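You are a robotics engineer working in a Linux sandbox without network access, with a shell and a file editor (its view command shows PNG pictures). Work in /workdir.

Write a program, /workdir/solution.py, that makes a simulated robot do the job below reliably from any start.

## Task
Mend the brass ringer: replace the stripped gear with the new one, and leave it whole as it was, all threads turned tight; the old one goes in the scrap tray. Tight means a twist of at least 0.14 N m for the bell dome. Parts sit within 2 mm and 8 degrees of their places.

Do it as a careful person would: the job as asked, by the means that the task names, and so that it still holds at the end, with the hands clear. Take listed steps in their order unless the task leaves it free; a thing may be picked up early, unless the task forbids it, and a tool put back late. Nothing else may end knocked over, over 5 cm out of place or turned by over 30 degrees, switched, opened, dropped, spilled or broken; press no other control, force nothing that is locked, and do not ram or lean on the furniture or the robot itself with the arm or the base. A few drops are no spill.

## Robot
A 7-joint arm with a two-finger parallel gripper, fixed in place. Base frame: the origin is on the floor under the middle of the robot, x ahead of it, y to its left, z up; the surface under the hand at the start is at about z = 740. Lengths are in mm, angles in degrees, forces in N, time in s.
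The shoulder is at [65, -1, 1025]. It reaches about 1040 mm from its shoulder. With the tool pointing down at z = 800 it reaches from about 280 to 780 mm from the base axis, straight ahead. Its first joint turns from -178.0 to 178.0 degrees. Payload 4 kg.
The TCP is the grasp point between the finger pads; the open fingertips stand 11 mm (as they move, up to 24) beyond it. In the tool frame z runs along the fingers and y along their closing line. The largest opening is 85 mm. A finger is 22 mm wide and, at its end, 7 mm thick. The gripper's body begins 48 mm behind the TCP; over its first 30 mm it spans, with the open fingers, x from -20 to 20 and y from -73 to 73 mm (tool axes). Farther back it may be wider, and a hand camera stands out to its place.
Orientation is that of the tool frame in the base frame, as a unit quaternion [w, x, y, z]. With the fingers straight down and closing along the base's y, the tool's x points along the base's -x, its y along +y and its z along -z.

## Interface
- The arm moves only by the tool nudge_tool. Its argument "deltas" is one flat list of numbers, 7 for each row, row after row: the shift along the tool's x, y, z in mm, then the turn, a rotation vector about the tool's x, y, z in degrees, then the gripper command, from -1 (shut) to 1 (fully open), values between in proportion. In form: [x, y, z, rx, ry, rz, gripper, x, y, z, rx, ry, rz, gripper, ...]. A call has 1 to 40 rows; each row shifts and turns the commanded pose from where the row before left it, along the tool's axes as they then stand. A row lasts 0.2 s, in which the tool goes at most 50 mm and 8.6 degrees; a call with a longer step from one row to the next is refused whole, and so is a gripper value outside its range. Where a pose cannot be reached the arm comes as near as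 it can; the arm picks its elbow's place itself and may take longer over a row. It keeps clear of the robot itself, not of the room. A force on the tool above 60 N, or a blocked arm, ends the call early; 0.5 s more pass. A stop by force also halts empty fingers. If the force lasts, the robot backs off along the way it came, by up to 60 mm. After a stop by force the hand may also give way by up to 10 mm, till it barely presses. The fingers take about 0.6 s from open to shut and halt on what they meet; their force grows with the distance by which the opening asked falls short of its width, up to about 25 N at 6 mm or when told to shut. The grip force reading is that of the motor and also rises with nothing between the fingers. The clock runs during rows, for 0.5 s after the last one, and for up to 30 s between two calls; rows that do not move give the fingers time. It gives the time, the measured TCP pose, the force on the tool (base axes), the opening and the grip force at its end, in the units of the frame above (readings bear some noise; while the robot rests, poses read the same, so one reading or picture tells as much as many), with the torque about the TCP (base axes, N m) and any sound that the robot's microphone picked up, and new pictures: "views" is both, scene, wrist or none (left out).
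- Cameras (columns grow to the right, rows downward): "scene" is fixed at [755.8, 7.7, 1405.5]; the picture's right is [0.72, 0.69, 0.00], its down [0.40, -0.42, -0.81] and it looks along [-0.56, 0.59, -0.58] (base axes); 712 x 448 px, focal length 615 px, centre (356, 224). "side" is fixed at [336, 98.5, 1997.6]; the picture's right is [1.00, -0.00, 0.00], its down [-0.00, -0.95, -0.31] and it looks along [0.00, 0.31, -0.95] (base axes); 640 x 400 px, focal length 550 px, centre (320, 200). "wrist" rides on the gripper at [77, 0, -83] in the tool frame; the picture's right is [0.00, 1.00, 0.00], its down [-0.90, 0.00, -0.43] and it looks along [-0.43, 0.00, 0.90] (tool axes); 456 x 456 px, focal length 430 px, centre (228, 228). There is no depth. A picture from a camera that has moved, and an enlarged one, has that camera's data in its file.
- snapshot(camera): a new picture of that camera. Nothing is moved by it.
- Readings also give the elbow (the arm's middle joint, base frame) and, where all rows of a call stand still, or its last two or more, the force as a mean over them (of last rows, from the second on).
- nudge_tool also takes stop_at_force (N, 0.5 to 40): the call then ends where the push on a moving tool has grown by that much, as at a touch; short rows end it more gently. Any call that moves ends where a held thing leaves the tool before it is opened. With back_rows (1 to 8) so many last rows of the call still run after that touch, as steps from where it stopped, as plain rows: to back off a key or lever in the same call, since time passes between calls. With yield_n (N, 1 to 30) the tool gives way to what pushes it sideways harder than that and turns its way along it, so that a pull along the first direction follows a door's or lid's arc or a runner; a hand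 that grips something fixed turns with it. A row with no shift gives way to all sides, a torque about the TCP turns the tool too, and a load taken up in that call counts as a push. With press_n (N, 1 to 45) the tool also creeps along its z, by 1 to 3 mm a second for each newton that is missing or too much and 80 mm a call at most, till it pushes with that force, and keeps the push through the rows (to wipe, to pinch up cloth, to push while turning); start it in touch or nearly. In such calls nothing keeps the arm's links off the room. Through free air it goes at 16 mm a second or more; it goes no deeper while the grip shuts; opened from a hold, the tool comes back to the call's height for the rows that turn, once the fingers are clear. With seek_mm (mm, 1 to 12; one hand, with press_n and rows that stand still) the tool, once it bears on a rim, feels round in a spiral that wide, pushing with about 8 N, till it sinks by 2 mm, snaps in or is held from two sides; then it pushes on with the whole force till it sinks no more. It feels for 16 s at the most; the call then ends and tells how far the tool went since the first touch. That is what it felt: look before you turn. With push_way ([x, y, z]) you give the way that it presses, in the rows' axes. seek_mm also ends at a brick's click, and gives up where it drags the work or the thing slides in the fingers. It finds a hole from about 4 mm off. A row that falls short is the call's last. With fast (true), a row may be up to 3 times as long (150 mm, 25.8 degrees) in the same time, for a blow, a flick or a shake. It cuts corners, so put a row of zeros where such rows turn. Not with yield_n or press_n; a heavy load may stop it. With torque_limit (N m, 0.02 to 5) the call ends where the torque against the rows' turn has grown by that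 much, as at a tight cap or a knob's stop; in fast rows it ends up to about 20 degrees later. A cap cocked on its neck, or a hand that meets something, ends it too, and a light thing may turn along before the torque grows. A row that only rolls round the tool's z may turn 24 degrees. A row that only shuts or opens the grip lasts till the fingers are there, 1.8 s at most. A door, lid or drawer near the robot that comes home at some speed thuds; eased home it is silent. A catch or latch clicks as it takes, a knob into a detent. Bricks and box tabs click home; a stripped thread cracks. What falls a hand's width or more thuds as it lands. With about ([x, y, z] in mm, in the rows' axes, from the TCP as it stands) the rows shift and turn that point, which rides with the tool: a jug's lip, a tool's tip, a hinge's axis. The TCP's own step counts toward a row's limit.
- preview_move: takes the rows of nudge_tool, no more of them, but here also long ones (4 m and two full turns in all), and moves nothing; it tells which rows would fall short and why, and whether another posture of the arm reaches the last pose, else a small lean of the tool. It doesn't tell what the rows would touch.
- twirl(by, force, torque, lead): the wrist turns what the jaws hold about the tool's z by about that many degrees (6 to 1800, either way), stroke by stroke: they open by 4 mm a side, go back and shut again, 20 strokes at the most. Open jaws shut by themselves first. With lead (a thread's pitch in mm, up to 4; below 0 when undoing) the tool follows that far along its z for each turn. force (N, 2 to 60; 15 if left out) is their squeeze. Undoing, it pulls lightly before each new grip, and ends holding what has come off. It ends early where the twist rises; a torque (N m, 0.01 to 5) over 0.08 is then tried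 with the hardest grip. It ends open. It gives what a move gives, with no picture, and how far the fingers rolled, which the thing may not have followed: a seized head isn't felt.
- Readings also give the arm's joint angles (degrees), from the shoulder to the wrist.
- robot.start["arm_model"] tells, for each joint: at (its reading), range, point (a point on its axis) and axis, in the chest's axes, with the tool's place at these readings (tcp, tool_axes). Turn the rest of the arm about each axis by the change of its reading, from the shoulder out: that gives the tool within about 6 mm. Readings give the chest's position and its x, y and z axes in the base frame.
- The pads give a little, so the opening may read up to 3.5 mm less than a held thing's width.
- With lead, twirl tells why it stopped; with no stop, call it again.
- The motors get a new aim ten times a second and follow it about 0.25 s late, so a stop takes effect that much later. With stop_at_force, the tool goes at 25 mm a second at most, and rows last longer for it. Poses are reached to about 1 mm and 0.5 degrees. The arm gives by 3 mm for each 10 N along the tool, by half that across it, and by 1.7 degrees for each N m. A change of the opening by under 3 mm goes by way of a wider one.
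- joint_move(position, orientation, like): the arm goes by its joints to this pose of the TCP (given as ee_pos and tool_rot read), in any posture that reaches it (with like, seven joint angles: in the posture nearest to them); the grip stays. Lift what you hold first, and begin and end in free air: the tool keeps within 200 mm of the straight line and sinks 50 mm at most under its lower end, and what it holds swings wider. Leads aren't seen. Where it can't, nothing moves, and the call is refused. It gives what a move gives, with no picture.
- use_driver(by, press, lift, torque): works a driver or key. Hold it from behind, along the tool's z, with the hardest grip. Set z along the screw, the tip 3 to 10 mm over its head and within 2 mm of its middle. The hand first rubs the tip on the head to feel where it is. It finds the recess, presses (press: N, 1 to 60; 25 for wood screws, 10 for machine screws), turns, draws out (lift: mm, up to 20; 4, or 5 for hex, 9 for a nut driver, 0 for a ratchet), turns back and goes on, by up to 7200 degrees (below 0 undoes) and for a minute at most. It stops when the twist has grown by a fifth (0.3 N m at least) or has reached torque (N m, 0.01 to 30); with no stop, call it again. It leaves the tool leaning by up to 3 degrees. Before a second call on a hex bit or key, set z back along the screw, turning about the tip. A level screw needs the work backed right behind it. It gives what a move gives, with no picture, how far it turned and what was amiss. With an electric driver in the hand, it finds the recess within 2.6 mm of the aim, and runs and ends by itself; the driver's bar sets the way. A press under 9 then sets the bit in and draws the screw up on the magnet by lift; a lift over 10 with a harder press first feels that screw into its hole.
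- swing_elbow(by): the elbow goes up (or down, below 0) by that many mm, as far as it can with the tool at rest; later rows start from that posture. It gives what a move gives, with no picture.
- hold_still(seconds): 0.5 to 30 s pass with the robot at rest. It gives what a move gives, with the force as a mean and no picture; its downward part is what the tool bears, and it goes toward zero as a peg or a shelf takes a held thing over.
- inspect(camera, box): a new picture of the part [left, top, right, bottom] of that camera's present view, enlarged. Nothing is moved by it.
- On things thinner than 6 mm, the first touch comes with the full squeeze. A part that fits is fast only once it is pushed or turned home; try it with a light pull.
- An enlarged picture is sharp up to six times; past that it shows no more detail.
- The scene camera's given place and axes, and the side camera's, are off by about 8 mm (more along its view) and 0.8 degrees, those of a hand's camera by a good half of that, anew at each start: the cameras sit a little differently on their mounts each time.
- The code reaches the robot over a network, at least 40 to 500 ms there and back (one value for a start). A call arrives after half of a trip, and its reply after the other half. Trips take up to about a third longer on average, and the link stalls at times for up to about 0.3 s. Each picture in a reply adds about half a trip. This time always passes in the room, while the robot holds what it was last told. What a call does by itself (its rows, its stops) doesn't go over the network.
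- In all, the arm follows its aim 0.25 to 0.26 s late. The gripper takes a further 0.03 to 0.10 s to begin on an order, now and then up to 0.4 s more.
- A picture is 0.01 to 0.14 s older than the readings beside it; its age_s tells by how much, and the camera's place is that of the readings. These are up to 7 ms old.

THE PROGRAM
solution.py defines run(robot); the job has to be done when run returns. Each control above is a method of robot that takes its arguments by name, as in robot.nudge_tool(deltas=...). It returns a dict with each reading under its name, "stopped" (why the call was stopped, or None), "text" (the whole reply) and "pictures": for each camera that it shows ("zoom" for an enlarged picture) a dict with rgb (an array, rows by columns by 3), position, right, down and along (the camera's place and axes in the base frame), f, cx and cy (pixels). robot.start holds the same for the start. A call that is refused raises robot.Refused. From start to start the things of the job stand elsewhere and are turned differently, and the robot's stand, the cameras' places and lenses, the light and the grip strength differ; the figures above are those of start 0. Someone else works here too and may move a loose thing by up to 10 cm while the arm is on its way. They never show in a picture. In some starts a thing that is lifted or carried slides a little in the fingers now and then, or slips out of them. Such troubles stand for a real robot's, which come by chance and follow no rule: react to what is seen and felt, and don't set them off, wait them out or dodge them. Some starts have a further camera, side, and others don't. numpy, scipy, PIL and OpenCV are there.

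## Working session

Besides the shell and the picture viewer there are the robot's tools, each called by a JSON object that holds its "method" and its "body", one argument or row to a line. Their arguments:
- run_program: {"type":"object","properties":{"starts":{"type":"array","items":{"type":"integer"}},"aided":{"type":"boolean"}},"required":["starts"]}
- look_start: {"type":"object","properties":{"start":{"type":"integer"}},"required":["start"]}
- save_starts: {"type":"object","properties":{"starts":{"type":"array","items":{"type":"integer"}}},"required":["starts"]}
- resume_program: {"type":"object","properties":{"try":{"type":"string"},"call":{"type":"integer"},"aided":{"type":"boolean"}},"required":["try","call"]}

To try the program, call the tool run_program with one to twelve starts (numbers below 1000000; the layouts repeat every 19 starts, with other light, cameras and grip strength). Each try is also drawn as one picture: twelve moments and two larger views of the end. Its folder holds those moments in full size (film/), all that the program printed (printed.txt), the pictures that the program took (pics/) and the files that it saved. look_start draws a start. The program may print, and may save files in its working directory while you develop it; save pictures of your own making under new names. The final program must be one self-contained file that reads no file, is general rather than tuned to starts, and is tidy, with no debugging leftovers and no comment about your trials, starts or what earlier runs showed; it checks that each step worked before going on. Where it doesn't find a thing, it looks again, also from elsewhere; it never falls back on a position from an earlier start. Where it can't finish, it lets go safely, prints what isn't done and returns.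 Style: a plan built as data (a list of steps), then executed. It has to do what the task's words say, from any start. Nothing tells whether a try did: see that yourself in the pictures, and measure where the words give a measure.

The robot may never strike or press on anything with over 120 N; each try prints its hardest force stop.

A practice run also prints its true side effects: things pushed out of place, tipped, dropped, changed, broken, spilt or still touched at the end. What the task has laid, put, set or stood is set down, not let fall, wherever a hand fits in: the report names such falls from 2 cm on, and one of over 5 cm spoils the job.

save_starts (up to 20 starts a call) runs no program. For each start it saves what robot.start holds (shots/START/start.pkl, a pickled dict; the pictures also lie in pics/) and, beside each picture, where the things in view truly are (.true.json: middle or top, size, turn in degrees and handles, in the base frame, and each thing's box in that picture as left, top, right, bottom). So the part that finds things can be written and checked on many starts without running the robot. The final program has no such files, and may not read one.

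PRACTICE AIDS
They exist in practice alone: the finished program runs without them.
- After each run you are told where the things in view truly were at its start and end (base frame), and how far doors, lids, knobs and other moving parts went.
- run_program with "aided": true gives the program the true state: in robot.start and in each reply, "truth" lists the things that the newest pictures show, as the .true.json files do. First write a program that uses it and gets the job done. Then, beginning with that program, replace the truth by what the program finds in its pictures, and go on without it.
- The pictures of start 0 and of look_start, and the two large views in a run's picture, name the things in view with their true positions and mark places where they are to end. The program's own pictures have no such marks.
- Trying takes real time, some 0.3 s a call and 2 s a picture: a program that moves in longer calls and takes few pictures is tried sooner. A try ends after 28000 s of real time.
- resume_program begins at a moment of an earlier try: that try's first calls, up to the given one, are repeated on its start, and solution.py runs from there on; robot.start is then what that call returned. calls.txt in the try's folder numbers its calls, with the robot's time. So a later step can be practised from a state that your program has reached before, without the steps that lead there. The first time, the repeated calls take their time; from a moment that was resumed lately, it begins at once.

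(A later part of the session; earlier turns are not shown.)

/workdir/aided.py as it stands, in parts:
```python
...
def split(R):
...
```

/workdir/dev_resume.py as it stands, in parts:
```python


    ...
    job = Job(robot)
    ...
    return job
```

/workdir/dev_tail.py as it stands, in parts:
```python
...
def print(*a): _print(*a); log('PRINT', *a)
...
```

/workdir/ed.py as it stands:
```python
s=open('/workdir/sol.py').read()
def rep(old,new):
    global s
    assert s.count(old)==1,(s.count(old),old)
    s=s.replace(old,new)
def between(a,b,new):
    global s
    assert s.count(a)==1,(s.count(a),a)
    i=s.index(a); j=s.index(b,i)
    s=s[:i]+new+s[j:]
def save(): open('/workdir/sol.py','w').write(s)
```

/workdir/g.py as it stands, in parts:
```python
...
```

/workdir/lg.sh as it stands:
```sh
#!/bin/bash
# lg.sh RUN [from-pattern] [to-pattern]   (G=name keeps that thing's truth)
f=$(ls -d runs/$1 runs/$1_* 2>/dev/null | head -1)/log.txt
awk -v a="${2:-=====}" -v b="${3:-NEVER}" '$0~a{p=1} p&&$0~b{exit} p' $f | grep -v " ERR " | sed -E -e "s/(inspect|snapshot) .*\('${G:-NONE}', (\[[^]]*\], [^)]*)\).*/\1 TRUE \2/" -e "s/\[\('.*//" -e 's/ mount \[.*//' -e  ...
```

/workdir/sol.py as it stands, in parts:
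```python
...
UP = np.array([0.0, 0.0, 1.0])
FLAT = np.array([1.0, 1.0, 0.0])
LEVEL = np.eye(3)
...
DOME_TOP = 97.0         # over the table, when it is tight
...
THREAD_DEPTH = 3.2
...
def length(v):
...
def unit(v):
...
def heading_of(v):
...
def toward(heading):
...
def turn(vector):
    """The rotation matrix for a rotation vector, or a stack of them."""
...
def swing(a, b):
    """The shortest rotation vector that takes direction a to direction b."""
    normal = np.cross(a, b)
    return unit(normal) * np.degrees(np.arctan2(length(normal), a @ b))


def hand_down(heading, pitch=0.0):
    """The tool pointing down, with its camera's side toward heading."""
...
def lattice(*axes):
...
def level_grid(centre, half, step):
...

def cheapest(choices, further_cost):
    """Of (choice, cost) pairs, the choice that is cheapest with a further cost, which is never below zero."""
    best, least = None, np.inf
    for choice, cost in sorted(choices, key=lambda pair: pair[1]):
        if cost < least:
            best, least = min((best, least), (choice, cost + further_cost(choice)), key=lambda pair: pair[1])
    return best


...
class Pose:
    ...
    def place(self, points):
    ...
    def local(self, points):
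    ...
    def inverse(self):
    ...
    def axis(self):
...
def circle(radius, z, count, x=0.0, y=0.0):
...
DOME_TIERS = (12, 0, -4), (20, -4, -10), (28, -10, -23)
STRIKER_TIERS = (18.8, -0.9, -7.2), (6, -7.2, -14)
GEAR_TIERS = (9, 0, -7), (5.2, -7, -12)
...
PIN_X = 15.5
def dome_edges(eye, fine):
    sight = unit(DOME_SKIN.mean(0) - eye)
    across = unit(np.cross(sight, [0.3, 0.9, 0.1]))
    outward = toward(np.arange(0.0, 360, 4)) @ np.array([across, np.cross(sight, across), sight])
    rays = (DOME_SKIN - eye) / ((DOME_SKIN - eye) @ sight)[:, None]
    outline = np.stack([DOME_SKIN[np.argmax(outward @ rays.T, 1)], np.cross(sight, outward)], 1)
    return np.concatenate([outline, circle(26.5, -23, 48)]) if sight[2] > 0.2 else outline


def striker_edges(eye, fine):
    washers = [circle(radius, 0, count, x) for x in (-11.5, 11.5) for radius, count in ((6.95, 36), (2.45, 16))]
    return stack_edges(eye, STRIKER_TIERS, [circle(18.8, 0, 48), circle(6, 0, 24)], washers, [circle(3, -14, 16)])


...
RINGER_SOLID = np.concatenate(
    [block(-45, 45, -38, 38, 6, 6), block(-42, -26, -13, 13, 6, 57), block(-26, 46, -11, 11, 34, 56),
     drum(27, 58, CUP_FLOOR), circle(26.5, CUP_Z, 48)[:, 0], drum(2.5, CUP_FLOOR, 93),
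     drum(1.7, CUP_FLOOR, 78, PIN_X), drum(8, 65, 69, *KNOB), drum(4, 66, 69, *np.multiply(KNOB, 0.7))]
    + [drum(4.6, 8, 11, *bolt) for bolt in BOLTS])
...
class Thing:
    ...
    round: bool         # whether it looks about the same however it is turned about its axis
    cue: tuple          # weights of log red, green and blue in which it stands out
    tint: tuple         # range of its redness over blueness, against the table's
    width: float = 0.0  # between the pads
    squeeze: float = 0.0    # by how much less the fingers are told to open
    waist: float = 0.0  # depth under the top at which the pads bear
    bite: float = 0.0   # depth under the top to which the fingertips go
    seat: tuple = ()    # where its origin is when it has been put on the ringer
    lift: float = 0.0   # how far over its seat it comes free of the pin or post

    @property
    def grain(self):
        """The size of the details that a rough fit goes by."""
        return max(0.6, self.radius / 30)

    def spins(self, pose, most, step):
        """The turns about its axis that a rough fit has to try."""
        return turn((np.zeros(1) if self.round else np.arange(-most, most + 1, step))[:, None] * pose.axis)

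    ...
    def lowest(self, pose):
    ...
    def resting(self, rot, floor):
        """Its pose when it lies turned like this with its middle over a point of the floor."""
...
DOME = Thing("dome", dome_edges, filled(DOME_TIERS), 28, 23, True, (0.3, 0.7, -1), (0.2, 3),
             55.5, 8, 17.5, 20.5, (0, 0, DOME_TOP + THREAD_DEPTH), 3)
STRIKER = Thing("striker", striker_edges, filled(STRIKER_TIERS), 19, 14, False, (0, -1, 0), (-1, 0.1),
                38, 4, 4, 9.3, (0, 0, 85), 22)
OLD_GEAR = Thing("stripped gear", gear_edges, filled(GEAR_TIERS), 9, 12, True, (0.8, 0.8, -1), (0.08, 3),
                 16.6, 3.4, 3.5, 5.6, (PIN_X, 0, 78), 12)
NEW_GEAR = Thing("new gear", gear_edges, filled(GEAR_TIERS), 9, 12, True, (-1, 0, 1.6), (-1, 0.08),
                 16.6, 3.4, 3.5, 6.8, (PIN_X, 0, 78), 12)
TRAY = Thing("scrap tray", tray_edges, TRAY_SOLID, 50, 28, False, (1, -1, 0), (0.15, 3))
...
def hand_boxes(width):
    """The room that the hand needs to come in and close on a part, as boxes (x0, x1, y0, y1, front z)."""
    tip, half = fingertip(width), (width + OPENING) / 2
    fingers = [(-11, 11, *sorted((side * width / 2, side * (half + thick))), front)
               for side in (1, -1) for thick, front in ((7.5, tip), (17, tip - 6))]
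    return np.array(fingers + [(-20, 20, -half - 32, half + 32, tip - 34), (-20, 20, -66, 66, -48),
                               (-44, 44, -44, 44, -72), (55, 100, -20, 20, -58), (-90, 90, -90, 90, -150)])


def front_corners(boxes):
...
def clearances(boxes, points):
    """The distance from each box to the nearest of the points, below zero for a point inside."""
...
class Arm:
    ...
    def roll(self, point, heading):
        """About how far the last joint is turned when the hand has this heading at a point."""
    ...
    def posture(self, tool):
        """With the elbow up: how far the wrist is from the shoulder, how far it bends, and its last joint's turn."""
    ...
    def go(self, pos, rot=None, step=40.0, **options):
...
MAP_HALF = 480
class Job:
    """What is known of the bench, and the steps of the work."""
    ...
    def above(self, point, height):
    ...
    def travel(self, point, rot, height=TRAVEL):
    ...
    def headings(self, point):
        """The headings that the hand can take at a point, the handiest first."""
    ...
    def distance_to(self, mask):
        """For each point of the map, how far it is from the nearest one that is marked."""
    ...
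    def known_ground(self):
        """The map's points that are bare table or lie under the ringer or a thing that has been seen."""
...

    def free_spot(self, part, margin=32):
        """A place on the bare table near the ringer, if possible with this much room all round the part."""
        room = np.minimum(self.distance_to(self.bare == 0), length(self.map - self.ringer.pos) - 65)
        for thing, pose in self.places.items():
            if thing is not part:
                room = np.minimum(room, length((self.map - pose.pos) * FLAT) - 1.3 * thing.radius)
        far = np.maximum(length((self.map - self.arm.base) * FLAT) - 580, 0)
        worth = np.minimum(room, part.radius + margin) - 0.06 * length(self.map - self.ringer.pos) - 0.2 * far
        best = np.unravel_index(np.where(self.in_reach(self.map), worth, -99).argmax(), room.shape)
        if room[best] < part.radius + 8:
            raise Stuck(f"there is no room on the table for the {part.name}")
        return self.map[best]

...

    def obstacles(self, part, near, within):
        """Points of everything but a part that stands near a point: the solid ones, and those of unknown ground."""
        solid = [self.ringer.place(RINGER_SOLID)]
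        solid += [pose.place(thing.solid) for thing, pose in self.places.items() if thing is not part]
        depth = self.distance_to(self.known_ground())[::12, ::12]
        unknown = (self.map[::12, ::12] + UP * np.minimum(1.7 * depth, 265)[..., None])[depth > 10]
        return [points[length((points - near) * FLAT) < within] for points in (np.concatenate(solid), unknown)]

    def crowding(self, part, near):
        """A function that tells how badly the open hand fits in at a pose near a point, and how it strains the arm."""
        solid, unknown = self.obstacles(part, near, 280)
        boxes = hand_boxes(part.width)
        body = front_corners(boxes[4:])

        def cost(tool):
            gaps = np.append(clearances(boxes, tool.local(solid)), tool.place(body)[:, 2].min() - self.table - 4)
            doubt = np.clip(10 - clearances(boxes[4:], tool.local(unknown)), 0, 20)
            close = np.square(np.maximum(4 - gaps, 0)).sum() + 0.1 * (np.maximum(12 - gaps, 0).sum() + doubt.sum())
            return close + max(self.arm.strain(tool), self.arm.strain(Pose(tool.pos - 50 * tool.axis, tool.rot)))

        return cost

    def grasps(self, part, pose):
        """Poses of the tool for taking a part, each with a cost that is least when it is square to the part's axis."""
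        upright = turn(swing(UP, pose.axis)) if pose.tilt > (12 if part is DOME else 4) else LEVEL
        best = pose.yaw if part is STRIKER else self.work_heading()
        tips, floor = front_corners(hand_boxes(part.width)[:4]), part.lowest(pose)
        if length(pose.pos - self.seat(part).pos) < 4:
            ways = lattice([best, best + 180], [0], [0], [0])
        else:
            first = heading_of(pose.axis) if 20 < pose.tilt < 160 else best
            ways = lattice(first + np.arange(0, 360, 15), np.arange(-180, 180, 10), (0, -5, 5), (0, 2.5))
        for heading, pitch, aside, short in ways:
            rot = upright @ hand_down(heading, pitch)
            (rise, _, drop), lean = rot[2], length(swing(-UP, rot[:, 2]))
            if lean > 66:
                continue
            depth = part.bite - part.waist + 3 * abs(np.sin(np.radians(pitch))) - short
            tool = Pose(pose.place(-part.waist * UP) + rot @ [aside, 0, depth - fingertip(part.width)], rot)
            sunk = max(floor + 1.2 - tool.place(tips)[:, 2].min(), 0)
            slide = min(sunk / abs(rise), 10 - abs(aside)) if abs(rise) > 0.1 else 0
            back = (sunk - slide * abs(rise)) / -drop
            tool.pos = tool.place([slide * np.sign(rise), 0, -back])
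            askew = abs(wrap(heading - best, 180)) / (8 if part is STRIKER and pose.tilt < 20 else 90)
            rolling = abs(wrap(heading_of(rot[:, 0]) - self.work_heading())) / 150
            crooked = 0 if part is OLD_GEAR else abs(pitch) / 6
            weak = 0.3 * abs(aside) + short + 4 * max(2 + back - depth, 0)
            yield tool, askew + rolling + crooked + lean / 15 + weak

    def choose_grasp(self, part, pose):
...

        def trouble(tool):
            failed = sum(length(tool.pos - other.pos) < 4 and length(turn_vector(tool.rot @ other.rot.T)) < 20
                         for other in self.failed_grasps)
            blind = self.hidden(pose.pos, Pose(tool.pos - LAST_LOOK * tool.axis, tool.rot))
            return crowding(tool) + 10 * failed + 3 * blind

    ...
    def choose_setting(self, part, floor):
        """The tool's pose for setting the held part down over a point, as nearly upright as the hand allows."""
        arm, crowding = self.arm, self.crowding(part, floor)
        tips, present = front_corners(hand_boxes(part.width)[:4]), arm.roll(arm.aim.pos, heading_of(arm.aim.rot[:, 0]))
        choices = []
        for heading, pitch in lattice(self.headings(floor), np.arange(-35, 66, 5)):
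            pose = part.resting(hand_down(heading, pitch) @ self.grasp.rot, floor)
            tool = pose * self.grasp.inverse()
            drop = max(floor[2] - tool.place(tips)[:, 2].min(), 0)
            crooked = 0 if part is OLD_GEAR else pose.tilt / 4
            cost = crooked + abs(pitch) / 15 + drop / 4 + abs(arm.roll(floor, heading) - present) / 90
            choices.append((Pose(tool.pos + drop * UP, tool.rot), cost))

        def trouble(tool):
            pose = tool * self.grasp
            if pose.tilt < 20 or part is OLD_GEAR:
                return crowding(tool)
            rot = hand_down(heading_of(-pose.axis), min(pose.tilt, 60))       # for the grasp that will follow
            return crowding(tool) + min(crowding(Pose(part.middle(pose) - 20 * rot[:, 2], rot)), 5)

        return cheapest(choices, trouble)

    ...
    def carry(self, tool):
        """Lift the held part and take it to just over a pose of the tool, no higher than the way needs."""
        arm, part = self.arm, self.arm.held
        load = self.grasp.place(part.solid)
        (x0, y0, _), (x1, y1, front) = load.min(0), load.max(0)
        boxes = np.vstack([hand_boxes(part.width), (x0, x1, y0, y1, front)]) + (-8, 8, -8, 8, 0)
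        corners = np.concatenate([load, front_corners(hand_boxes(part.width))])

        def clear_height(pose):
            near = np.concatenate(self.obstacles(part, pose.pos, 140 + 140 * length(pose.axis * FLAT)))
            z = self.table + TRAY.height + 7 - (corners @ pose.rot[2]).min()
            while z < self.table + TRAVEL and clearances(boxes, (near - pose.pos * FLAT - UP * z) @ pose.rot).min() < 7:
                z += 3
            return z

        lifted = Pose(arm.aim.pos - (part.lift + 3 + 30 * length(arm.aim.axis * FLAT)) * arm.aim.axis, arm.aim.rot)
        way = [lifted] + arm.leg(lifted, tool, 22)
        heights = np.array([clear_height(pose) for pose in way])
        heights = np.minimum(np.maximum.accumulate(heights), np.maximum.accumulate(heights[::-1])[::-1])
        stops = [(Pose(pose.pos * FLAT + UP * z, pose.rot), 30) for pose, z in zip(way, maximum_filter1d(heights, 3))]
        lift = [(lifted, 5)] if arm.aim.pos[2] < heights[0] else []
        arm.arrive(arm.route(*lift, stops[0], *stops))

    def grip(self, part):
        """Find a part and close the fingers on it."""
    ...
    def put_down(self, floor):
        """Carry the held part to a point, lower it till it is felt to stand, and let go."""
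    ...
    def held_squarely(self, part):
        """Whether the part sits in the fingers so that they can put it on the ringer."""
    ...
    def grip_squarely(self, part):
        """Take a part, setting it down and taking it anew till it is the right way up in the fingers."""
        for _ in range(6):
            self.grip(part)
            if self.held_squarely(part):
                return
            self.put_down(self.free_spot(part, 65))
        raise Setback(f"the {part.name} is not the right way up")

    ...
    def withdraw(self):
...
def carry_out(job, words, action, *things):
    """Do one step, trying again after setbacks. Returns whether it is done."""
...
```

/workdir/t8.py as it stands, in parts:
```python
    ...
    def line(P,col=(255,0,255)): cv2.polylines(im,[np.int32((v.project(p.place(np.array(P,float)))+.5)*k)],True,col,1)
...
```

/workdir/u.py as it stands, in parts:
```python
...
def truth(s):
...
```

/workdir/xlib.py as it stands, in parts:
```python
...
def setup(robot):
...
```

```bash
cd /workdir && python - <<'E'
from ed import *
rep("STRIKER_TIERS = (18.8, -0.9, -7.2), (6, -7.2, -14)","STRIKER_TIERS = (18.8, -1, -6.9), (7, -6.9, -14.2)")
rep("[circle(18.8, 0, 48), circle(6, 0, 24)], washers, [circle(3, -14, 16)])","[circle(18.8, 0, 48), circle(6.9, 0, 24)], washers, [circle(3, -14, 16)])")
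rep('''    return np.concatenate([outline, circle(26.5, -23, 48)]) if sight[2] > 0.2 else outline
''','''    rim = [circle(25.7, -23, 48)] if sight[2] > 0.2 else []
    boss = [circle(5.7, -10, 24), circle(3.1, -10, 16)] if sight[2] > 0.55 else []
    return np.concatenate([outline] + rim + boss)
''')
save()
E
tail -3 runs/039_start12/calls.txt | cut -c1-150
cat > x3.py <<'E'
def run(robot):
    job = setup(robot)
    job.places[STRIKER] = Pose(np.array([117.47, 330.15, 759.16]), turn(90 * toward(66.)))
    job.places[DOME] = Pose(np.array([402, 326, 740.]), turn([180, 0, 0]))
    carry_out(job, 'striker', Job.fit_part, STRIKER)
    carry_out(job, 'dome', Job.tighten_dome)
    job.withdraw()
E
cat sol.py dev_tail.py dev_resume.py xlib.py x3.py > solution.py
```

```text
155 422.2 s inspect
156 425.2 s nudge_tool
157 425.3 s inspect
```

{"method": "resume_program", "body": {
  "try": "039_start12",
  "call": 157,
  "aided": true
}}

```text
start 12: the program ran to its end; ended at 2344 s after 571 calls; force stops 0; side effects: none; picture: runs/040_start12/film.png
truly, at the start (base frame, mm): new gear middle [310.0, 332.0, 746.0], turned -142.0 degrees; bell dome middle [330.0, 418.0, 826.0], turned 0.0 degrees; scrap tray top [535.0, 383.0, 744.0], turned 0.0 degrees; scrap tray middle [535.0, 383.0, 754.0], turned 0.0 degrees; leaflet middle [344.0, 572.0, 873.0], turned -1.0 degrees; swarf magnet middle [695.0, 353.0, 751.0], turned 0.0 degrees
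truly, at the end (base frame, mm): new gear middle [346.0, 418.0, 812.0], turned -172.0 degrees; bell striker middle [330.0, 418.0, 818.0], turned 180.0 degrees; bell dome middle [207.0, 338.0, 752.0], turned -49.0 degrees; stripped gear middle [538.0, 383.0, 750.0], turned -60.0 degrees; scrap tray top [535.0, 383.0, 744.0], turned 0.0 degrees; leaflet middle [344.0, 572.0, 873.0], turned -1.0 degrees; scrap tray middle [535.0, 383.0, 754.0], turned 0.0 degrees; swarf magnet middle [695.0, 353.0, 751.0], turned 0.0 degrees
dome: the dome is not the right way up
dome: the dome is not the right way up
dome: the dome is not the right way up
dome: the dome is not the right way up
dome: the dome is not the right way up
dome: the dome is not the right way up
```

```bash
cd /workdir; G="bell striker" W=150 ./lg.sh 040 "===== striker" "===== dome" | grep -E "^(measure|choose|free|PRINT)|STOP" | head -20; echo; G="bell dome" W=150 ./lg.sh 040 "===== dome" | grep -E "^(measure|choose|free|PRINT)|STOP|TRUE" | head -24
```

```text
measure  striker -> <[117.57 330.16 759.16] tilt 90.1 to -24 x -114.3 m 0.77> 
choose_grasp  striker -> <[120.77 332.99 773.68] tilt 137.7 to 173 x -36.3> 
free_spot  striker -> [225.25 333.4  740.37] 
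choose_setting  striker -> <[215.03 339.25 765.62] tilt 150.0 to -30 x -29.9> 
  #14 491.6 nudge 15 {sf: 3} [214.1, 340.2, 765.3] F [0.5, 0.2, 1.2] gap 38.1 j7 -142.9  STOP 13
measure  striker -> <[223.2  335.68 755.14] tilt 1.1 to 83 x -30.5 m 0.93> 
choose_grasp  striker -> <[223.19 335.61 768.65] tilt 0.0 to 0 x -30.5> 
measure  striker -> <[331.24 417.35 825.73] tilt 0.3 to -119 x -0.3 m 0.89> 

  #36 inspect TRUE [401.0, 327.0, 752.0], 180, 53.0
measure  dome -> <[402.19 326.41 740.39] tilt 179.9 to 18 x 1.7 m 0.89> 
choose_grasp  dome -> <[409.7  325.15 771.17] tilt 150.1 to 171 x -9.3> 
  #41 inspect TRUE [401.0, 327.0, 752.0], 180, 53.0
free_spot  dome -> [225.25 333.4  740.37] 
choose_setting  dome -> <[240.53 329.33 780.88] tilt 140.0 to 165 x 165.1> 
  #45 573.4 nudge 15 {sf: 3} [239.4, 329.6, 780.2] F [0.0, 0.2, 0.5] gap 55.6 j7 93.8  STOP 14
  #50 inspect TRUE [195.0, 343.0, 752.0], 180, -121.0
  #52 inspect TRUE [195.0, 343.0, 752.0], 180, -121.0
measure  dome -> <[196.09 343.02 740.47] tilt 179.5 to 141 x -156.1 m 0.90> 
choose_grasp  dome -> <[203.53 340.35 771.18] tilt 149.5 to 161 x -18.9> 
  #57 inspect TRUE [195.0, 343.0, 752.0], 180, -121.0
free_spot  dome -> [225.25 333.4  740.37] 
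choose_setting  dome -> <[240.14 329.44 780.86] tilt 140.0 to 165 x 165.1> 
  #61 635.1 nudge 16 {sf: 3} [239.7, 329.8, 778.8] F [-0.8, 0.6, 0.6] gap 55.0 j7 89.6  STOP 15
  #66 inspect TRUE [200.0, 341.0, 752.0], 180, 45.0
measure  dome -> <[200.98 340.4  740.39] tilt 179.9 to 98 x -1.4 m 0.91> 
choose_grasp  dome -> <[210.56 340.59 769.3 ] tilt 140.0 to -179 x -178.4> 
  #71 inspect TRUE [200.0, 341.0, 752.0], 180, 45.0
free_spot  dome -> [225.25 333.4  740.37] 
choose_setting  dome -> <[217.97 345.94 781.27] tilt 145.0 to -60 x 120.1> 
  #76 681.9 nudge 18 {sf: 3} [217.3, 346.2, 779.9] F [-0.1, -0.3, -0.2] gap 55.9 j7 4.2  STOP 18
  #81 inspect TRUE [237.0, 312.0, 752.0], 180, -18.0
measure  dome -> <[237.65 312.2  740.4 ] tilt 179.8 to 45 x -3.1 m 0.92> 
```

```bash
cd /workdir && python - <<'E'
from ed import *
rep('''    lift: float = 0.0   # how far over its seat it comes free of the pin or post
''','''    lift: float = 0.0   # how far over its seat it comes free of the pin or post
    tipping: float = 0.0    # the tilt beyond which it falls on its back when it is let go
''')
rep("(0, 0, DOME_TOP + THREAD_DEPTH), 3)","(0, 0, DOME_TOP + THREAD_DEPTH), 3, 68)")
rep("(0, 0, 85), 22)","(0, 0, 85), 22, 86)")
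rep("16.6, 3.4, 3.5, 5.6, (PIN_X, 0, 78), 12)","16.6, 3.4, 3.5, 5.6, (PIN_X, 0, 78), 12, 110)")
rep("16.6, 3.4, 3.5, 6.8, (PIN_X, 0, 78), 12)","16.6, 3.4, 3.5, 6.8, (PIN_X, 0, 78), 12, 110)")
rep("(55, 100, -20, 20, -58), (-90, 90, -90, 90, -150)])","(55, 100, -20, 20, -58), (-55, 100, -60, 60, -140),\n                               (-90, 100, -90, 90, -230)])")
rep("            if lean > 66:","            if lean > 72:")
rep("            crooked = 0 if part is OLD_GEAR else abs(pitch) / 6\n","            crooked = 0 if part is OLD_GEAR else abs(pitch) / 6 + max(abs(pitch) - part.tipping - 40, 0) / 2\n")
between('        tips, present = front_corners','        def trouble(tool):\n            pose = tool * self.grasp','''        corners = front_corners(hand_boxes(part.width))
        margins = np.where(corners[:, 2] < 0, 5, 0)
        present, choices = arm.roll(arm.aim.pos, heading_of(arm.aim.rot[:, 0])), []
        for heading, pitch in lattice(self.headings(floor), np.arange(-60, 71, 5)):
            pose = part.resting(hand_down(heading, pitch) @ self.grasp.rot, floor)
            tool = pose * self.grasp.inverse()
            drop = max(floor[2] - min(tool.place(corners)[:, 2] - margins), 0)
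            crooked = np.interp(pose.tilt, (0, 20, part.tipping - 12, part.tipping, 180), (0, 5, 11, 32, 26))
            cost = abs(pitch) / 15 + drop / 4 + max(drop - 18, 0) + abs(arm.roll(floor, heading) - present) / 90
            choices.append((Pose(tool.pos + drop * UP, tool.rot), cost + (0 if part is OLD_GEAR else crooked)))

''')
rep('''            if pose.tilt < 20 or part is OLD_GEAR:
                return crowding(tool)
''','''            if pose.tilt < 20 or part is not NEW_GEAR:
                return crowding(tool)
''')
save()
E
cat > t50.py <<'E'
from u import *
import types,sys
def fake(run,layout):
    start=pickle.load(open(f'shots/{layout}/start.pkl','rb')); saved=pickle.load(open(f'runs/{run}/state.pkl','rb'))
    job=Job(types.SimpleNamespace(start=start)); vars(job).update(saved['state']); job.ringer=Pose(*saved['ringer']); job.map=level_grid(job.ringer.pos,MAP_HALF,1.0)
    t=truth(layout)['scrap tray']; job.places[TRAY]=Pose(np.array([*(t.get('top') or t.get('centre'))[:2],768.]),turn(UP*t['yaw']))
    return job
if __name__=='__main__':
  for run,layout in (('038_start12',12),('038_start10',10),('037_start11',11),('038_start8',8)):
    job=fake(run,layout)
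    for part in (DOME,STRIKER,NEW_GEAR):
        spot=job.free_spot(part,65)
        pose=part.resting(turn([180,0,0]),spot); t=time.time()
        tool=job.choose_grasp(part,pose); c=job.crowding(part,pose.pos)(tool)
        job.grasp=tool.inverse()*pose; job.arm.aim=tool
        st=job.choose_setting(part,spot); q=st*job.grasp
        print(layout,part.name,spot[:2].round(),'lean',round(180-tool.tilt),'crowd',round(c,1),np.round(job.arm.posture(tool)),'grasp',job.grasp.pos.round(1),'| set lean',round(180-st.tilt),'tilt',round(q.tilt),'drop',round(part.lowest(q)-spot[2],1),'crowd',round(job.crowding(part,spot)(st),1),np.round(job.arm.posture(st)),round(time.time()-t,1))
E
python t50.py
```

```text
12 dome [225. 333.] lean 180 crowd 0.0 [377.  25. -64.] grasp [ 0.   0.  34.3] | set lean 180 tilt 0 drop 0.0 crowd 0.0 [377.  25. -64.] 1.3
12 striker [225. 333.] lean 180 crowd 0.0 [375.  23. -64.] grasp [ 0.  0. 25.] | set lean 180 tilt 0 drop 0.0 crowd 0.0 [375.  23. -64.] 1.8
12 new gear [225. 333.] lean 180 crowd 0.0 [376.  23. -64.] grasp [ 0.   0.  25.7] | set lean 180 tilt 0 drop 0.0 crowd 0.0 [376.  23. -64.] 1.8
10 dome [ 96. 454.] lean 180 crowd 0.0 [459.  35. -85.] grasp [ 0.   0.  34.3] | set lean 180 tilt 0 drop 0.0 crowd 0.0 [459.  35. -85.] 2.3
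10 striker [ 96. 454.] lean 180 crowd 0.0 [458.  33. -85.] grasp [ 0.  0. 25.] | set lean 180 tilt 0 drop 0.0 crowd 0.0 [458.  33. -85.] 1.4
10 new gear [ 96. 454.] lean 180 crowd 0.0 [458.  34. -85.] grasp [ 0.   0.  25.7] | set lean 180 tilt 0 drop 0.0 crowd 0.0 [458.  34. -85.] 1.4
11 dome [283. 479.] lean 180 crowd 0.0 [531.  44. -65.] grasp [ 0.   0.  34.3] | set lean 180 tilt 0 drop 0.0 crowd 0.0 [531.  44. -65.] 2.9
11 striker [283. 479.] lean 180 crowd 0.0 [530.  43. -65.] grasp [ 0.  0. 25.] | set lean 180 tilt 0 drop 0.0 crowd 0.0 [530.  43. -65.] 2.7
11 new gear [283. 479.] lean 180 crowd 0.0 [530.  43. -65.] grasp [ 0.   0.  25.7] | set lean 180 tilt 0 drop 0.0 crowd 0.0 [530.  43. -65.] 2.0
8 dome [377. 425.] lean 180 crowd 0.0 [534.  44. -53.] grasp [ 0.   0.  34.3] | set lean 180 tilt 0 drop 0.0 crowd 0.0 [534.  44. -53.] 2.1
8 striker [377. 425.] lean 180 crowd 0.0 [533.  43. -53.] grasp [ 0.  0. 25.] | set lean 180 tilt 0 drop 0.0 crowd 0.0 [533.  43. -53.] 2.7
8 new gear [377. 425.] lean 180 crowd 0.0 [533.  43. -53.] grasp [ 0.   0.  25.7] | set lean 180 tilt 0 drop 0.0 crowd 0.0 [533.  43. -53.] 1.8
```

```bash
cd /workdir && python - <<'E'
from ed import *
rep('''    normal = np.cross(a, b)
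''','''    normal = np.cross(a, b) + [1e-8, 0, 0]      # straight up to straight down goes about x
''')
save()
E
python t50.py
```

```text
12 dome [225. 333.] lean 70 crowd 12.6 [ 289.   70. -148.] grasp [-21.4   0.   20. ] | set lean 70 tilt 6 drop 0.0 crowd 12.6 [ 290.   70. -148.] 9.1
12 striker [225. 333.] lean 40 crowd 0.0 [459.  58. 157.] grasp [-12.6   0.   24.4] | set lean 40 tilt 3 drop 0.0 crowd 0.0 [460.  58. 157.] 5.9
12 new gear [225. 333.] lean 30 crowd 0.0 [464.  54. -26.] grasp [11.7 -0.  25.4] | set lean 30 tilt 6 drop 0.0 crowd 0.0 [464.  54. -26.] 2.6
10 dome [ 96. 454.] lean 70 crowd 10.6 [ 610.   95. -154.] grasp [-21.4  -0.   20. ] | set lean 70 tilt 3 drop 0.0 crowd 10.6 [ 610.   94. -154.] 5.7
10 striker [ 96. 454.] lean 50 crowd 3.3 [ 504.   65. -153.] grasp [-13.1  -0.   23.8] | set lean 50 tilt 1 drop 0.0 crowd 3.3 [ 504.   65. -153.] 6.1
10 new gear [ 96. 454.] lean 40 crowd 0.0 [ 485.   56. -147.] grasp [-12.2  -0.   25. ] | set lean 40 tilt 3 drop 0.0 crowd 0.0 [ 485.   56. -147.] 2.0
11 dome [283. 479.] lean 70 crowd 10.6 [604.  87. 149.] grasp [-21.4   0.   20. ] | set lean 70 tilt 8 drop 0.0 crowd 10.6 [605.  87. 149.] 7.9
11 striker [283. 479.] lean 50 crowd 3.1 [623.  82. 142.] grasp [-13.1   0.   23.8] | set lean 50 tilt 4 drop 0.0 crowd 3.4 [624.  82. 142.] 4.5
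11 new gear [283. 479.] lean 30 crowd 0.0 [611.  73. -40.] grasp [11.7 -0.  25.4] | set lean 30 tilt 8 drop 0.0 crowd 0.0 [612.  73. -40.] 3.7
8 dome [377. 425.] lean 70 crowd 12.6 [658.  98. 143.] grasp [-21.4   0.   20. ] | set lean 70 tilt 2 drop 0.0 crowd 12.6 [658.  98. 143.] 6.6
8 striker [377. 425.] lean 60 crowd 12.0 [638.  89. 143.] grasp [-13.5   0.   22.9] | set lean 60 tilt 1 drop 0.0 crowd 12.0 [638.  89. 143.] 4.5
8 new gear [377. 425.] lean 30 crowd 0.4 [607.  71. -42.] grasp [11.7 -0.  25.4] | set lean 30 tilt 2 drop 0.0 crowd 0.4 [607.  71. -42.] 3.8
```

```bash
cd /workdir && cat > t51.py <<'E'
from t50 import *
job=fake('038_start12',12); part=DOME
spot=job.free_spot(part,65)
pose=part.resting(turn([180,0,0]),spot); print(pose.tilt,pose.axis)
tool=job.choose_grasp(part,pose); print(tool.rot)
job.grasp=tool.inverse()*pose; job.arm.aim=tool
st=job.choose_setting(part,spot); q=st*job.grasp; print(st.rot,q.axis,q.tilt,swing(UP,q.axis))
E
python t51.py; grep -n "def swing" -A4 sol.py; grep -n "def tilt" -A2 sol.py
```

```text
179.9999994270422 [ 0. -0. -1.]
[[-0.09  0.97 -0.24]
 [ 0.33  0.26  0.91]
 [ 0.94 -0.   -0.34]]
[[-0.09  0.97 -0.24]
 [ 0.33  0.26  0.91]
 [ 0.94  0.   -0.34]] [-0.  0. -1.] 5.847123695775097 [ 0.01 -5.85  0.  ]
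76:def swing(a, b):
77-    """The shortest rotation vector that takes direction a to direction b."""
78-    normal = np.cross(a, b) + [1e-8, 0, 0]      # straight up to straight down goes about x
79-    return unit(normal) * np.degrees(np.arctan2(length(normal), a @ b))
80-
128:    def tilt(self):
129-        return float(length(swing(UP, self.axis)))
130-
```

```bash
cd /workdir && python - <<'E'
from ed import *
rep('''    normal = np.cross(a, b) + [1e-8, 0, 0]      # straight up to straight down goes about x
    return unit(normal) * np.degrees(np.arctan2(length(normal), a @ b))
''','''    normal = np.cross(a, b)
    pivot = unit(normal) if length(normal) > 1e-6 else LEVEL[0]     # straight up to straight down goes about x
    return pivot * np.degrees(np.arctan2(length(normal), a @ b))
''')
save()
E
python t50.py
```

```text
12 dome [225. 333.] lean 70 crowd 12.6 [ 289.   70. -148.] grasp [-21.4  -0.   20. ] | set lean 0 tilt 110 drop 0.0 crowd 0.0 [386.  27.  40.] 8.3
12 striker [225. 333.] lean 40 crowd 0.0 [459.  58. 157.] grasp [-12.6   0.   24.4] | set lean 0 tilt 140 drop 0.0 crowd 0.0 [376.  25. 100.] 5.6
12 new gear [225. 333.] lean 30 crowd 0.0 [464.  54. -26.] grasp [11.8  0.  25.4] | set lean 30 tilt 180 drop 0.0 crowd 0.0 [464.  54. -26.] 7.5
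10 dome [ 96. 454.] lean 70 crowd 10.6 [ 610.   95. -154.] grasp [-21.4   0.   20. ] | set lean 0 tilt 110 drop 0.0 crowd 0.0 [459.  36. -99.] 5.5
10 striker [ 96. 454.] lean 50 crowd 3.3 [ 504.   65. -153.] grasp [-13.1   0.   23.8] | set lean 0 tilt 130 drop 0.0 crowd 0.0 [460.  35. -84.] 4.7
10 new gear [ 96. 454.] lean 40 crowd 0.0 [ 485.   56. -147.] grasp [-12.2   0.   25. ] | set lean 40 tilt 100 drop 5.8 crowd 5.2 [435.  47.  29.] 5.0
11 dome [283. 479.] lean 70 crowd 10.6 [604.  87. 149.] grasp [-21.4   0.   20. ] | set lean 0 tilt 110 drop 0.0 crowd 0.0 [533.  45.  84.] 5.4
11 striker [283. 479.] lean 50 crowd 3.1 [623.  82. 142.] grasp [-13.1   0.   23.8] | set lean 0 tilt 130 drop 0.0 crowd 0.0 [530.  44.  99.] 4.2
11 new gear [283. 479.] lean 30 crowd 0.0 [611.  73. -40.] grasp [11.8  0.  25.4] | set lean 55 tilt 95 drop 9.1 crowd 8.9 [ 679.   98. -142.] 6.3
8 dome [377. 425.] lean 70 crowd 12.6 [658.  98. 143.] grasp [-21.4   0.   20. ] | set lean 0 tilt 110 drop 0.0 crowd 0.0 [534.  45.  96.] 7.6
8 striker [377. 425.] lean 60 crowd 12.0 [638.  89. 143.] grasp [-13.5   0.   22.9] | set lean 0 tilt 120 drop -0.0 crowd 0.0 [533.  45.  96.] 8.5
8 new gear [377. 425.] lean 30 crowd 0.4 [607.  71. -42.] grasp [11.8  0.  25.4] | set lean 25 tilt 175 drop 0.0 crowd 0.0 [592.  66. -44.] 7.4
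```

```bash
cd /workdir && python - <<'E'
from ed import *
rep("16.6, 3.4, 3.5, 5.6, (PIN_X, 0, 78), 12, 110)","16.6, 3.4, 3.5, 5.6, (PIN_X, 0, 78), 12, 105)")
rep("16.6, 3.4, 3.5, 6.8, (PIN_X, 0, 78), 12, 110)","16.6, 3.4, 3.5, 6.8, (PIN_X, 0, 78), 12, 105)")
rep('''        body = front_corners(boxes[4:])

        def cost(tool):
            gaps = np.append(clearances(boxes, tool.local(solid)), tool.place(body)[:, 2].min() - self.table - 4)
''','''
        def cost(tool):
            gaps = clearances(boxes, tool.local(solid))
''')
rep('''        tips, floor = front_corners(hand_boxes(part.width)[:4]), part.lowest(pose)
''','''        tips, body = np.split(front_corners(hand_boxes(part.width)), [16])
        floor = part.lowest(pose)
''')
rep("max(abs(pitch) - part.tipping - 40, 0) / 2","max(abs(pitch) - part.tipping - 25, 0)")
rep('''            yield tool, askew + rolling + crooked + lean / 15 + weak
''','''            if tool.place(body)[:, 2].min() > self.table + 4:
                yield tool, askew + rolling + crooked + lean / 15 + weak
''')
rep("(0, 20, part.tipping - 12, part.tipping, 180), (0, 5, 11, 32, 26))","(0, 20, part.tipping - 14, part.tipping, 180), (0, 5, 12, 55, 40))")
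save()
E
python t50.py
```

```text
12 dome [225. 333.] lean 70 crowd 11.8 [ 292.   70. -148.] grasp [-16.4   0.   20. ] | set lean 55 tilt 55 drop 19.5 crowd 1.0 [504.  76. -20.] 2.2
12 striker [225. 333.] lean 60 crowd 17.3 [ 544.   82. -162.] grasp [-13.5   0.   22.9] | set lean 50 tilt 70 drop 19.9 crowd 0.7 [494.  71. -21.] 2.6
12 new gear [225. 333.] lean 50 crowd 6.2 [489.  68. 160.] grasp [-12.7   0.   24.3] | set lean 40 tilt 90 drop 6.3 crowd 0.0 [468.  59. -23.] 4.2
10 dome [ 96. 454.] lean 70 crowd 10.0 [ 612.   95. -154.] grasp [-16.4   0.   20. ] | set lean 55 tilt 55 drop 19.5 crowd 1.9 [421.  59. -17.] 3.7
10 striker [ 96. 454.] lean 60 crowd 9.1 [ 527.   74. -157.] grasp [-13.5   0.   22.9] | set lean 50 tilt 70 drop 19.9 crowd 0.0 [443.  57.  23.] 2.7
10 new gear [ 96. 454.] lean 50 crowd 3.2 [ 505.   65. -153.] grasp [-12.7   0.   24.3] | set lean 40 tilt 90 drop 6.4 crowd 0.0 [435.  47.  29.] 2.5
11 dome [283. 479.] lean 70 crowd 10.1 [605.  87. 150.] grasp [-16.4   0.   20. ] | set lean 55 tilt 55 drop 19.5 crowd 2.1 [636.  89. -39.] 2.7
11 striker [283. 479.] lean 60 crowd 9.2 [649.  92. 143.] grasp [-13.5   0.   22.9] | set lean 50 tilt 70 drop 19.9 crowd 2.0 [628.  85. -39.] 2.0
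11 new gear [283. 479.] lean 50 crowd 2.6 [623.  82. 142.] grasp [-12.7   0.   24.3] | set lean 40 tilt 90 drop 6.3 crowd 0.5 [606.  74. -41.] 2.5
8 dome [377. 425.] lean 70 crowd 12.0 [661.  98. 143.] grasp [-16.4   0.   20. ] | set lean 55 tilt 55 drop 19.5 crowd 10.6 [357.  53.  -5.] 3.0
8 striker [377. 425.] lean 60 crowd 11.4 [638.  89. 143.] grasp [-13.5   0.   22.9] | set lean 50 tilt 70 drop 19.9 crowd 10.2 [361.  47.  -8.] 3.0
8 new gear [377. 425.] lean 50 crowd 10.0 [666.  93. 142.] grasp [-12.7   0.   24.3] | set lean 40 tilt 90 drop 6.3 crowd 6.0 [684.  96. -34.] 2.5
```

```bash
cd /workdir && python - <<'E'
from ed import *
between('    def obstacles(self','    def crowding(self','''    def unknown_ground(self):
        """The top of what may stand on ground that is not known to be clear, except before the table's near edge."""
        known, cells = self.known_ground(), self.map - self.arm.base
        azimuth = (2 * np.degrees(np.arctan2(cells[..., 1], cells[..., 0])) + 360).astype(int)
        reach, edge = length(cells * FLAT), np.full(721, np.inf)
        np.minimum.at(edge, azimuth[known], reach[known])
        depth = self.distance_to(known | (reach < np.nan_to_num(edge, posinf=0)[azimuth]))[::12, ::12]
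        return (self.map[::12, ::12] + UP * np.minimum(1.7 * depth, 265)[..., None])[depth > 10]

    def obstacles(self, part):
        """Points of everything but a part: the solid ones, and those of unknown ground."""
        solid = [self.ringer.place(RINGER_SOLID)]
        solid += [pose.place(thing.solid) for thing, pose in self.places.items() if thing is not part]
        return np.concatenate(solid), self.unknown_ground()

''')
rep('''        solid, unknown = self.obstacles(part, near, 280)
''','''        solid, unknown = (around(points, near, 340) for points in self.obstacles(part))
''')
rep('''            doubt = np.clip(10 - clearances(boxes[4:], tool.local(unknown)), 0, 20)
            close = np.square(np.maximum(4 - gaps, 0)).sum() + 0.1 * (np.maximum(12 - gaps, 0).sum() + doubt.sum())
            return close + max(''','''            close = np.square(np.maximum(4 - gaps, 0)).sum() + 0.1 * np.maximum(12 - gaps, 0).sum()
            doubt = np.interp(clearances(boxes[4:], tool.local(unknown)), (-30, 0, 10), (15, 1, 0)).sum()
            return close + doubt + max(''')
rep('''        corners = np.concatenate([load, front_corners(hand_boxes(part.width))])
''','''        corners = np.concatenate([load, front_corners(hand_boxes(part.width))])
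        obstacles = np.concatenate(self.obstacles(part))
''')
rep("near = np.concatenate(self.obstacles(part, pose.pos, 140 + 140 * length(pose.axis * FLAT)))","near = around(obstacles, pose.pos, 140 + 200 * length(pose.axis * FLAT))")
rep('''def cheapest(''','''def around(points, centre, radius):
    """The points that lie within a radius of the plumb line through a centre."""
    return points[length((points - centre) * FLAT) < radius]


def cheapest(''')
save()
E
cat >> t50.py <<'E'
        if part is DOME:
            im=np.dstack([job.known_ground()*120]*3).astype(np.uint8); o=job.map[0,0]
            for p in job.unknown_ground(): cv2.circle(im,tuple(int(v) for v in (p-o)[:2]),3,(int(min(p[2]-740,255)),0,80),-1)
            for tl,c in ((tool,(0,255,0)),(st,(0,255,255))): cv2.line(im,*[tuple(int(v) for v in (tl.pos-k*tl.axis-o)[:2]) for k in (0,300)],c,6)
            cv2.circle(im,tuple(int(v) for v in (job.ringer.pos-o)[:2]),28,(255,200,0),-1); cv2.circle(im,tuple(int(v) for v in (job.arm.base-o)[:2]),28,(255,255,255),-1)
            ims=globals().get('ims',[])+[cv2.resize(im[::-1],(400,400))]
  Image.fromarray(np.hstack(ims)).save('v/a.png')
E
python t50.py
```

```text
12 dome [225. 333.] lean 50 crowd 5.2 [490.  68. 160.] grasp [-13.4   0.   25.8] | set lean 40 tilt 170 drop 0.0 crowd 0.0 [461.  58. 156.] 6.3
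12 striker [225. 333.] lean 50 crowd 5.3 [489.  68. 160.] grasp [-13.1   0.   23.8] | set lean 40 tilt 170 drop 0.0 crowd 0.0 [460.  58. 157.] 5.8
12 new gear [225. 333.] lean 50 crowd 5.1 [489.  68. 160.] grasp [-12.7   0.   24.3] | set lean 40 tilt 90 drop 6.3 crowd 0.0 [468.  59. -23.] 3.3
10 dome [ 96. 454.] lean 70 crowd 0.2 [ 310.   78. -155.] grasp [-16.4   0.   20. ] | set lean 55 tilt 55 drop 19.6 crowd 0.0 [448.  62.  21.] 3.4
10 striker [ 96. 454.] lean 60 crowd 12.8 [ 295.   68. -161.] grasp [-13.5   0.   22.9] | set lean 50 tilt 70 drop 19.9 crowd 0.0 [443.  57.  23.] 3.6
10 new gear [ 96. 454.] lean 50 crowd 3.2 [ 444.   56. -159.] grasp [-12.7   0.   24.3] | set lean 40 tilt 90 drop 6.4 crowd 0.0 [303.  40.   0.] 3.3
11 dome [283. 479.] lean 60 crowd 5.4 [585.  78. 147.] grasp [-15.2   0.   23. ] | set lean 55 tilt 175 drop 0.0 crowd 0.0 [576.  74. 145.] 4.1
11 striker [283. 479.] lean 60 crowd 6.4 [649.  92. 143.] grasp [-13.5   0.   22.9] | set lean 50 tilt 70 drop 19.9 crowd 0.0 [568.  71. -38.] 2.3
11 new gear [283. 479.] lean 50 crowd 0.0 [566.  69. 143.] grasp [-12.7   0.   24.3] | set lean 40 tilt 90 drop 6.4 crowd 0.1 [606.  74. -41.] 2.3
8 dome [377. 425.] lean 70 crowd 10.3 [319.  86. 163.] grasp [-16.4   0.   20. ] | set lean 35 tilt 145 drop 0.0 crowd 0.0 [399.  27. 145.] 2.8
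8 striker [377. 425.] lean 60 crowd 22.6 [313.  71. 169.] grasp [-13.5   0.   22.9] | set lean 35 tilt 155 drop 0.0 crowd 0.0 [399.  27. 145.] 4.3
8 new gear [377. 425.] lean 40 crowd 0.0 [674.  94. 147.] grasp [-12.2   0.   25. ] | set lean 40 tilt 180 drop 0.0 crowd 0.0 [674.  94. 146.] 6.2
```

View /workdir/v/a.png

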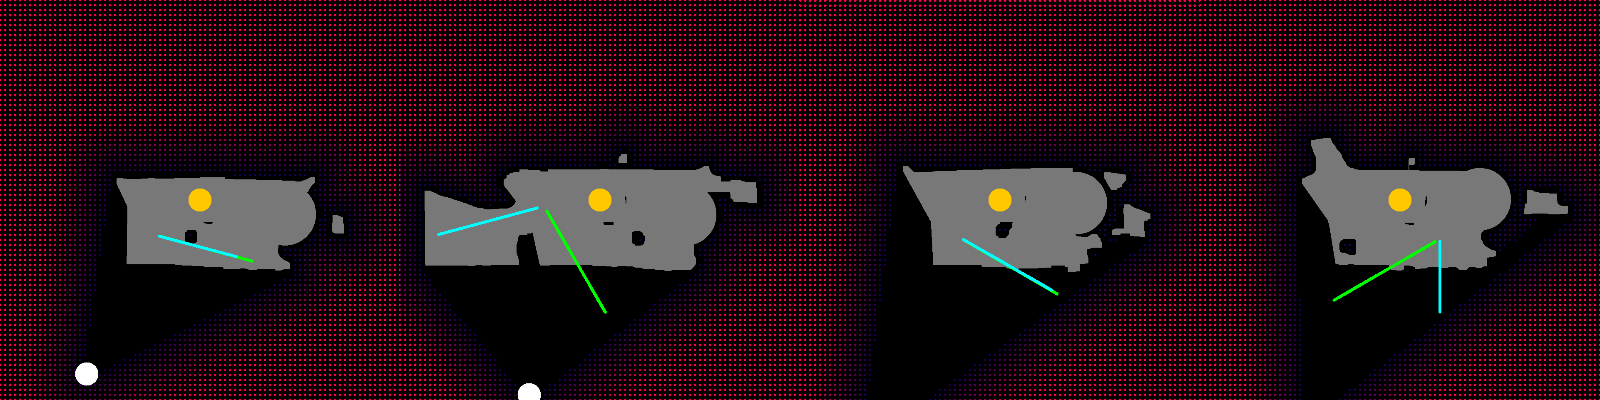

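```bash
cd /workdir && python - <<'E'
from ed import *
between('        known, cells = self.known_ground()','        return (self.map[::12, ::12] + UP * np.minimum','''        known = self.known_ground()
        inward = self.ringer.local(self.map)[..., 1] * -np.sign(self.ringer.local(self.arm.base)[1])
        depth = self.distance_to(known | (inward < np.percentile(inward[known], 2)))[::12, ::12]
''')
save()
E
python t50.py
```

```text
12 dome [225. 333.] lean 70 crowd 0.0 [ 292.   70. -148.] grasp [-16.4   0.   20. ] | set lean 55 tilt 55 drop 19.5 crowd 0.0 [504.  76. -20.] 3.3
12 striker [225. 333.] lean 50 crowd 5.3 [489.  68. 160.] grasp [-13.1   0.   23.8] | set lean 40 tilt 170 drop 0.0 crowd 0.0 [460.  58. 157.] 4.7
12 new gear [225. 333.] lean 50 crowd 5.1 [489.  68. 160.] grasp [-12.7   0.   24.3] | set lean 40 tilt 90 drop 6.3 crowd 0.0 [468.  59. -23.] 3.6
10 dome [ 96. 454.] lean 70 crowd 0.2 [ 310.   78. -155.] grasp [-16.4   0.   20. ] | set lean 55 tilt 55 drop 19.6 crowd 0.0 [448.  62.  21.] 2.8
10 striker [ 96. 454.] lean 60 crowd 12.8 [ 295.   68. -161.] grasp [-13.5   0.   22.9] | set lean 50 tilt 70 drop 19.9 crowd 0.0 [443.  57.  23.] 3.7
10 new gear [ 96. 454.] lean 50 crowd 3.2 [ 444.   56. -159.] grasp [-12.7   0.   24.3] | set lean 40 tilt 90 drop 6.4 crowd 0.0 [303.  40.   0.] 4.5
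11 dome [283. 479.] lean 70 crowd 1.2 [605.  87. 150.] grasp [-16.4   0.   20. ] | set lean 55 tilt 55 drop 19.5 crowd 0.0 [636.  89. -39.] 1.5
11 striker [283. 479.] lean 60 crowd 0.0 [586.  78. 147.] grasp [-13.5   0.   22.9] | set lean 50 tilt 70 drop 19.9 crowd 0.0 [568.  71. -38.] 1.7
11 new gear [283. 479.] lean 60 crowd 0.0 [585.  78. 147.] grasp [-13.    0.   23.3] | set lean 30 tilt 90 drop 4.1 crowd 1.7 [608.  71.  42.] 2.0
8 dome [377. 425.] lean 70 crowd 0.0 [593.  85. 151.] grasp [-16.4   0.   20. ] | set lean 55 tilt 55 drop 19.5 crowd 0.0 [562.  73. -36.] 1.4
8 striker [377. 425.] lean 60 crowd 0.0 [574.  76. 148.] grasp [-13.5   0.   22.9] | set lean 50 tilt 70 drop 19.9 crowd 0.0 [556.  69. -38.] 3.1
8 new gear [377. 425.] lean 60 crowd 0.0 [574.  76. 148.] grasp [-13.    0.   23.3] | set lean 30 tilt 90 drop 4.1 crowd 0.9 [676.  91.  25.] 3.4
```

```bash
cd /workdir && python - <<'E'
from ed import *
rep('''    def free_spot(self, part, margin=32):
        """A place on the bare table near the ringer, if possible with this much room all round the part."""
''','''    def free_spot(self, part, margin=32, reach=0):
        """A place on the bare table near the ringer, if possible with this margin all round and this far out."""
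''')
rep('''        far = np.maximum(length((self.map - self.arm.base) * FLAT) - 580, 0)
        worth = np.minimum(room, part.radius + margin) - 0.06 * length(self.map - self.ringer.pos) - 0.2 * far
''','''        out = length((self.map - self.arm.base) * FLAT)
        worth = np.minimum(room, part.radius + margin) - 0.06 * length(self.map - self.ringer.pos)
        worth -= 0.25 * abs(out - np.clip(out, reach, 580))
''')
rep('''        for _ in range(6):
            self.grip(part)
            if self.held_squarely(part):
                return
            self.put_down(self.free_spot(part, 65))
''','''        for reach in (520, 520, 0, 520, 560, 0):        # far out, the hand can lean more
            self.grip(part)
            if self.held_squarely(part):
                return
            self.put_down(self.free_spot(part, 60, reach))
''')
save()
E
sed -i 's/job.free_spot(part,65)/job.free_spot(part,60,520)/' t50.py; python t50.py | head -6
cat > x3.py <<'E'
def run(robot):
    job = setup(robot)
    job.places[STRIKER] = Pose(np.array([117.47, 330.15, 759.16]), turn(90 * toward(66.)))
    job.places[DOME] = Pose(np.array([402, 326, 740.]), turn([180, 0, 0]))
    global TRIES
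    TRIES = 1
    carry_out(job, 'dome', Job.grip_squarely, DOME)
    if job.arm.held: job.put_down(job.above(np.array([230., 440, 0]), 0))
    job.grip(STRIKER)
    spot = job.above(np.array([260., 340, 0]), 0)
    job.travel(spot, hand_down(job.arm.azimuth(spot) + 140, 0))
    tool = min((Pose(job.above(spot, 62), hand_down(job.arm.azimuth(spot) + (140 if p > 0 else -30), p)) for p in range(-40, 61, 10)), key=lambda t: (t * job.grasp).axis[2])
    job.travel(spot, tool.rot); job.arm.go(tool.pos, tool.rot, 10, stop_at_force=5); drop(job)
    carry_out(job, 'striker', Job.grip_squarely, STRIKER)
E
cat sol.py dev_tail.py dev_resume.py xlib.py x3.py > solution.py
```

```text
12 dome [419. 318.] lean 70 crowd 2.3 [ 322.   79. -159.] grasp [-16.4   0.   20. ] | set lean 55 tilt 55 drop 19.5 crowd 0.1 [623.  91. -33.] 1.6
12 striker [419. 318.] lean 60 crowd 0.0 [517.  71. 157.] grasp [-13.5   0.   22.9] | set lean 50 tilt 70 drop 19.9 crowd 0.0 [560.  74. -33.] 3.2
12 new gear [419. 318.] lean 60 crowd 0.0 [581.  82. 151.] grasp [-13.   -0.   23.3] | set lean 30 tilt 90 drop 4.1 crowd 0.0 [649.  88.  -7.] 3.6
10 dome [ 96. 468.] lean 70 crowd 0.9 [ 319.   78. -158.] grasp [-16.4  -0.   20. ] | set lean 55 tilt 55 drop 19.6 crowd 0.0 [391.  56.  12.] 1.9
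10 striker [ 96. 468.] lean 60 crowd 11.8 [ 305.   67. -164.] grasp [-13.5   0.   22.9] | set lean 50 tilt 70 drop 19.9 crowd 0.0 [389.  51.  15.] 3.0
10 new gear [ 96. 468.] lean 50 crowd 1.1 [ 456.   56. -157.] grasp [-12.7   0.   24.3] | set lean 40 tilt 90 drop 6.4 crowd 0.5 [315.  39.  -3.] 1.9
```

{"method": "resume_program", "body": {
  "try": "039_start12",
  "call": 157,
  "aided": true
}}

```text
start 12: the program ran to its end; ended at 561 s after 46 calls; force stops 0; side effects: none; picture: runs/041_start12/film.png
truly, at the start (base frame, mm): new gear middle [310.0, 332.0, 746.0], turned -142.0 degrees; bell dome middle [330.0, 418.0, 826.0], turned 0.0 degrees; scrap tray top [535.0, 383.0, 744.0], turned 0.0 degrees; scrap tray middle [535.0, 383.0, 754.0], turned 0.0 degrees; leaflet middle [344.0, 572.0, 873.0], turned -1.0 degrees; swarf magnet middle [695.0, 353.0, 751.0], turned 0.0 degrees
truly, at the end (base frame, mm): new gear middle [346.0, 418.0, 812.0], turned -172.0 degrees; bell striker middle [280.0, 344.0, 747.0], turned 3.0 degrees; bell dome middle [230.0, 442.0, 752.0], turned 172.0 degrees; stripped gear middle [538.0, 383.0, 750.0], turned -60.0 degrees; scrap tray top [535.0, 383.0, 744.0], turned 0.0 degrees; leaflet middle [345.0, 572.0, 873.0], turned -1.0 degrees; scrap tray middle [535.0, 383.0, 754.0], turned 0.0 degrees; swarf magnet middle [695.0, 353.0, 751.0], turned 0.0 degrees; brush wheel middle [734.0, 438.0, 765.0], turned 0.0 degrees
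striker: the hand did not get to [260. 341. 885.] (out of reach)
```

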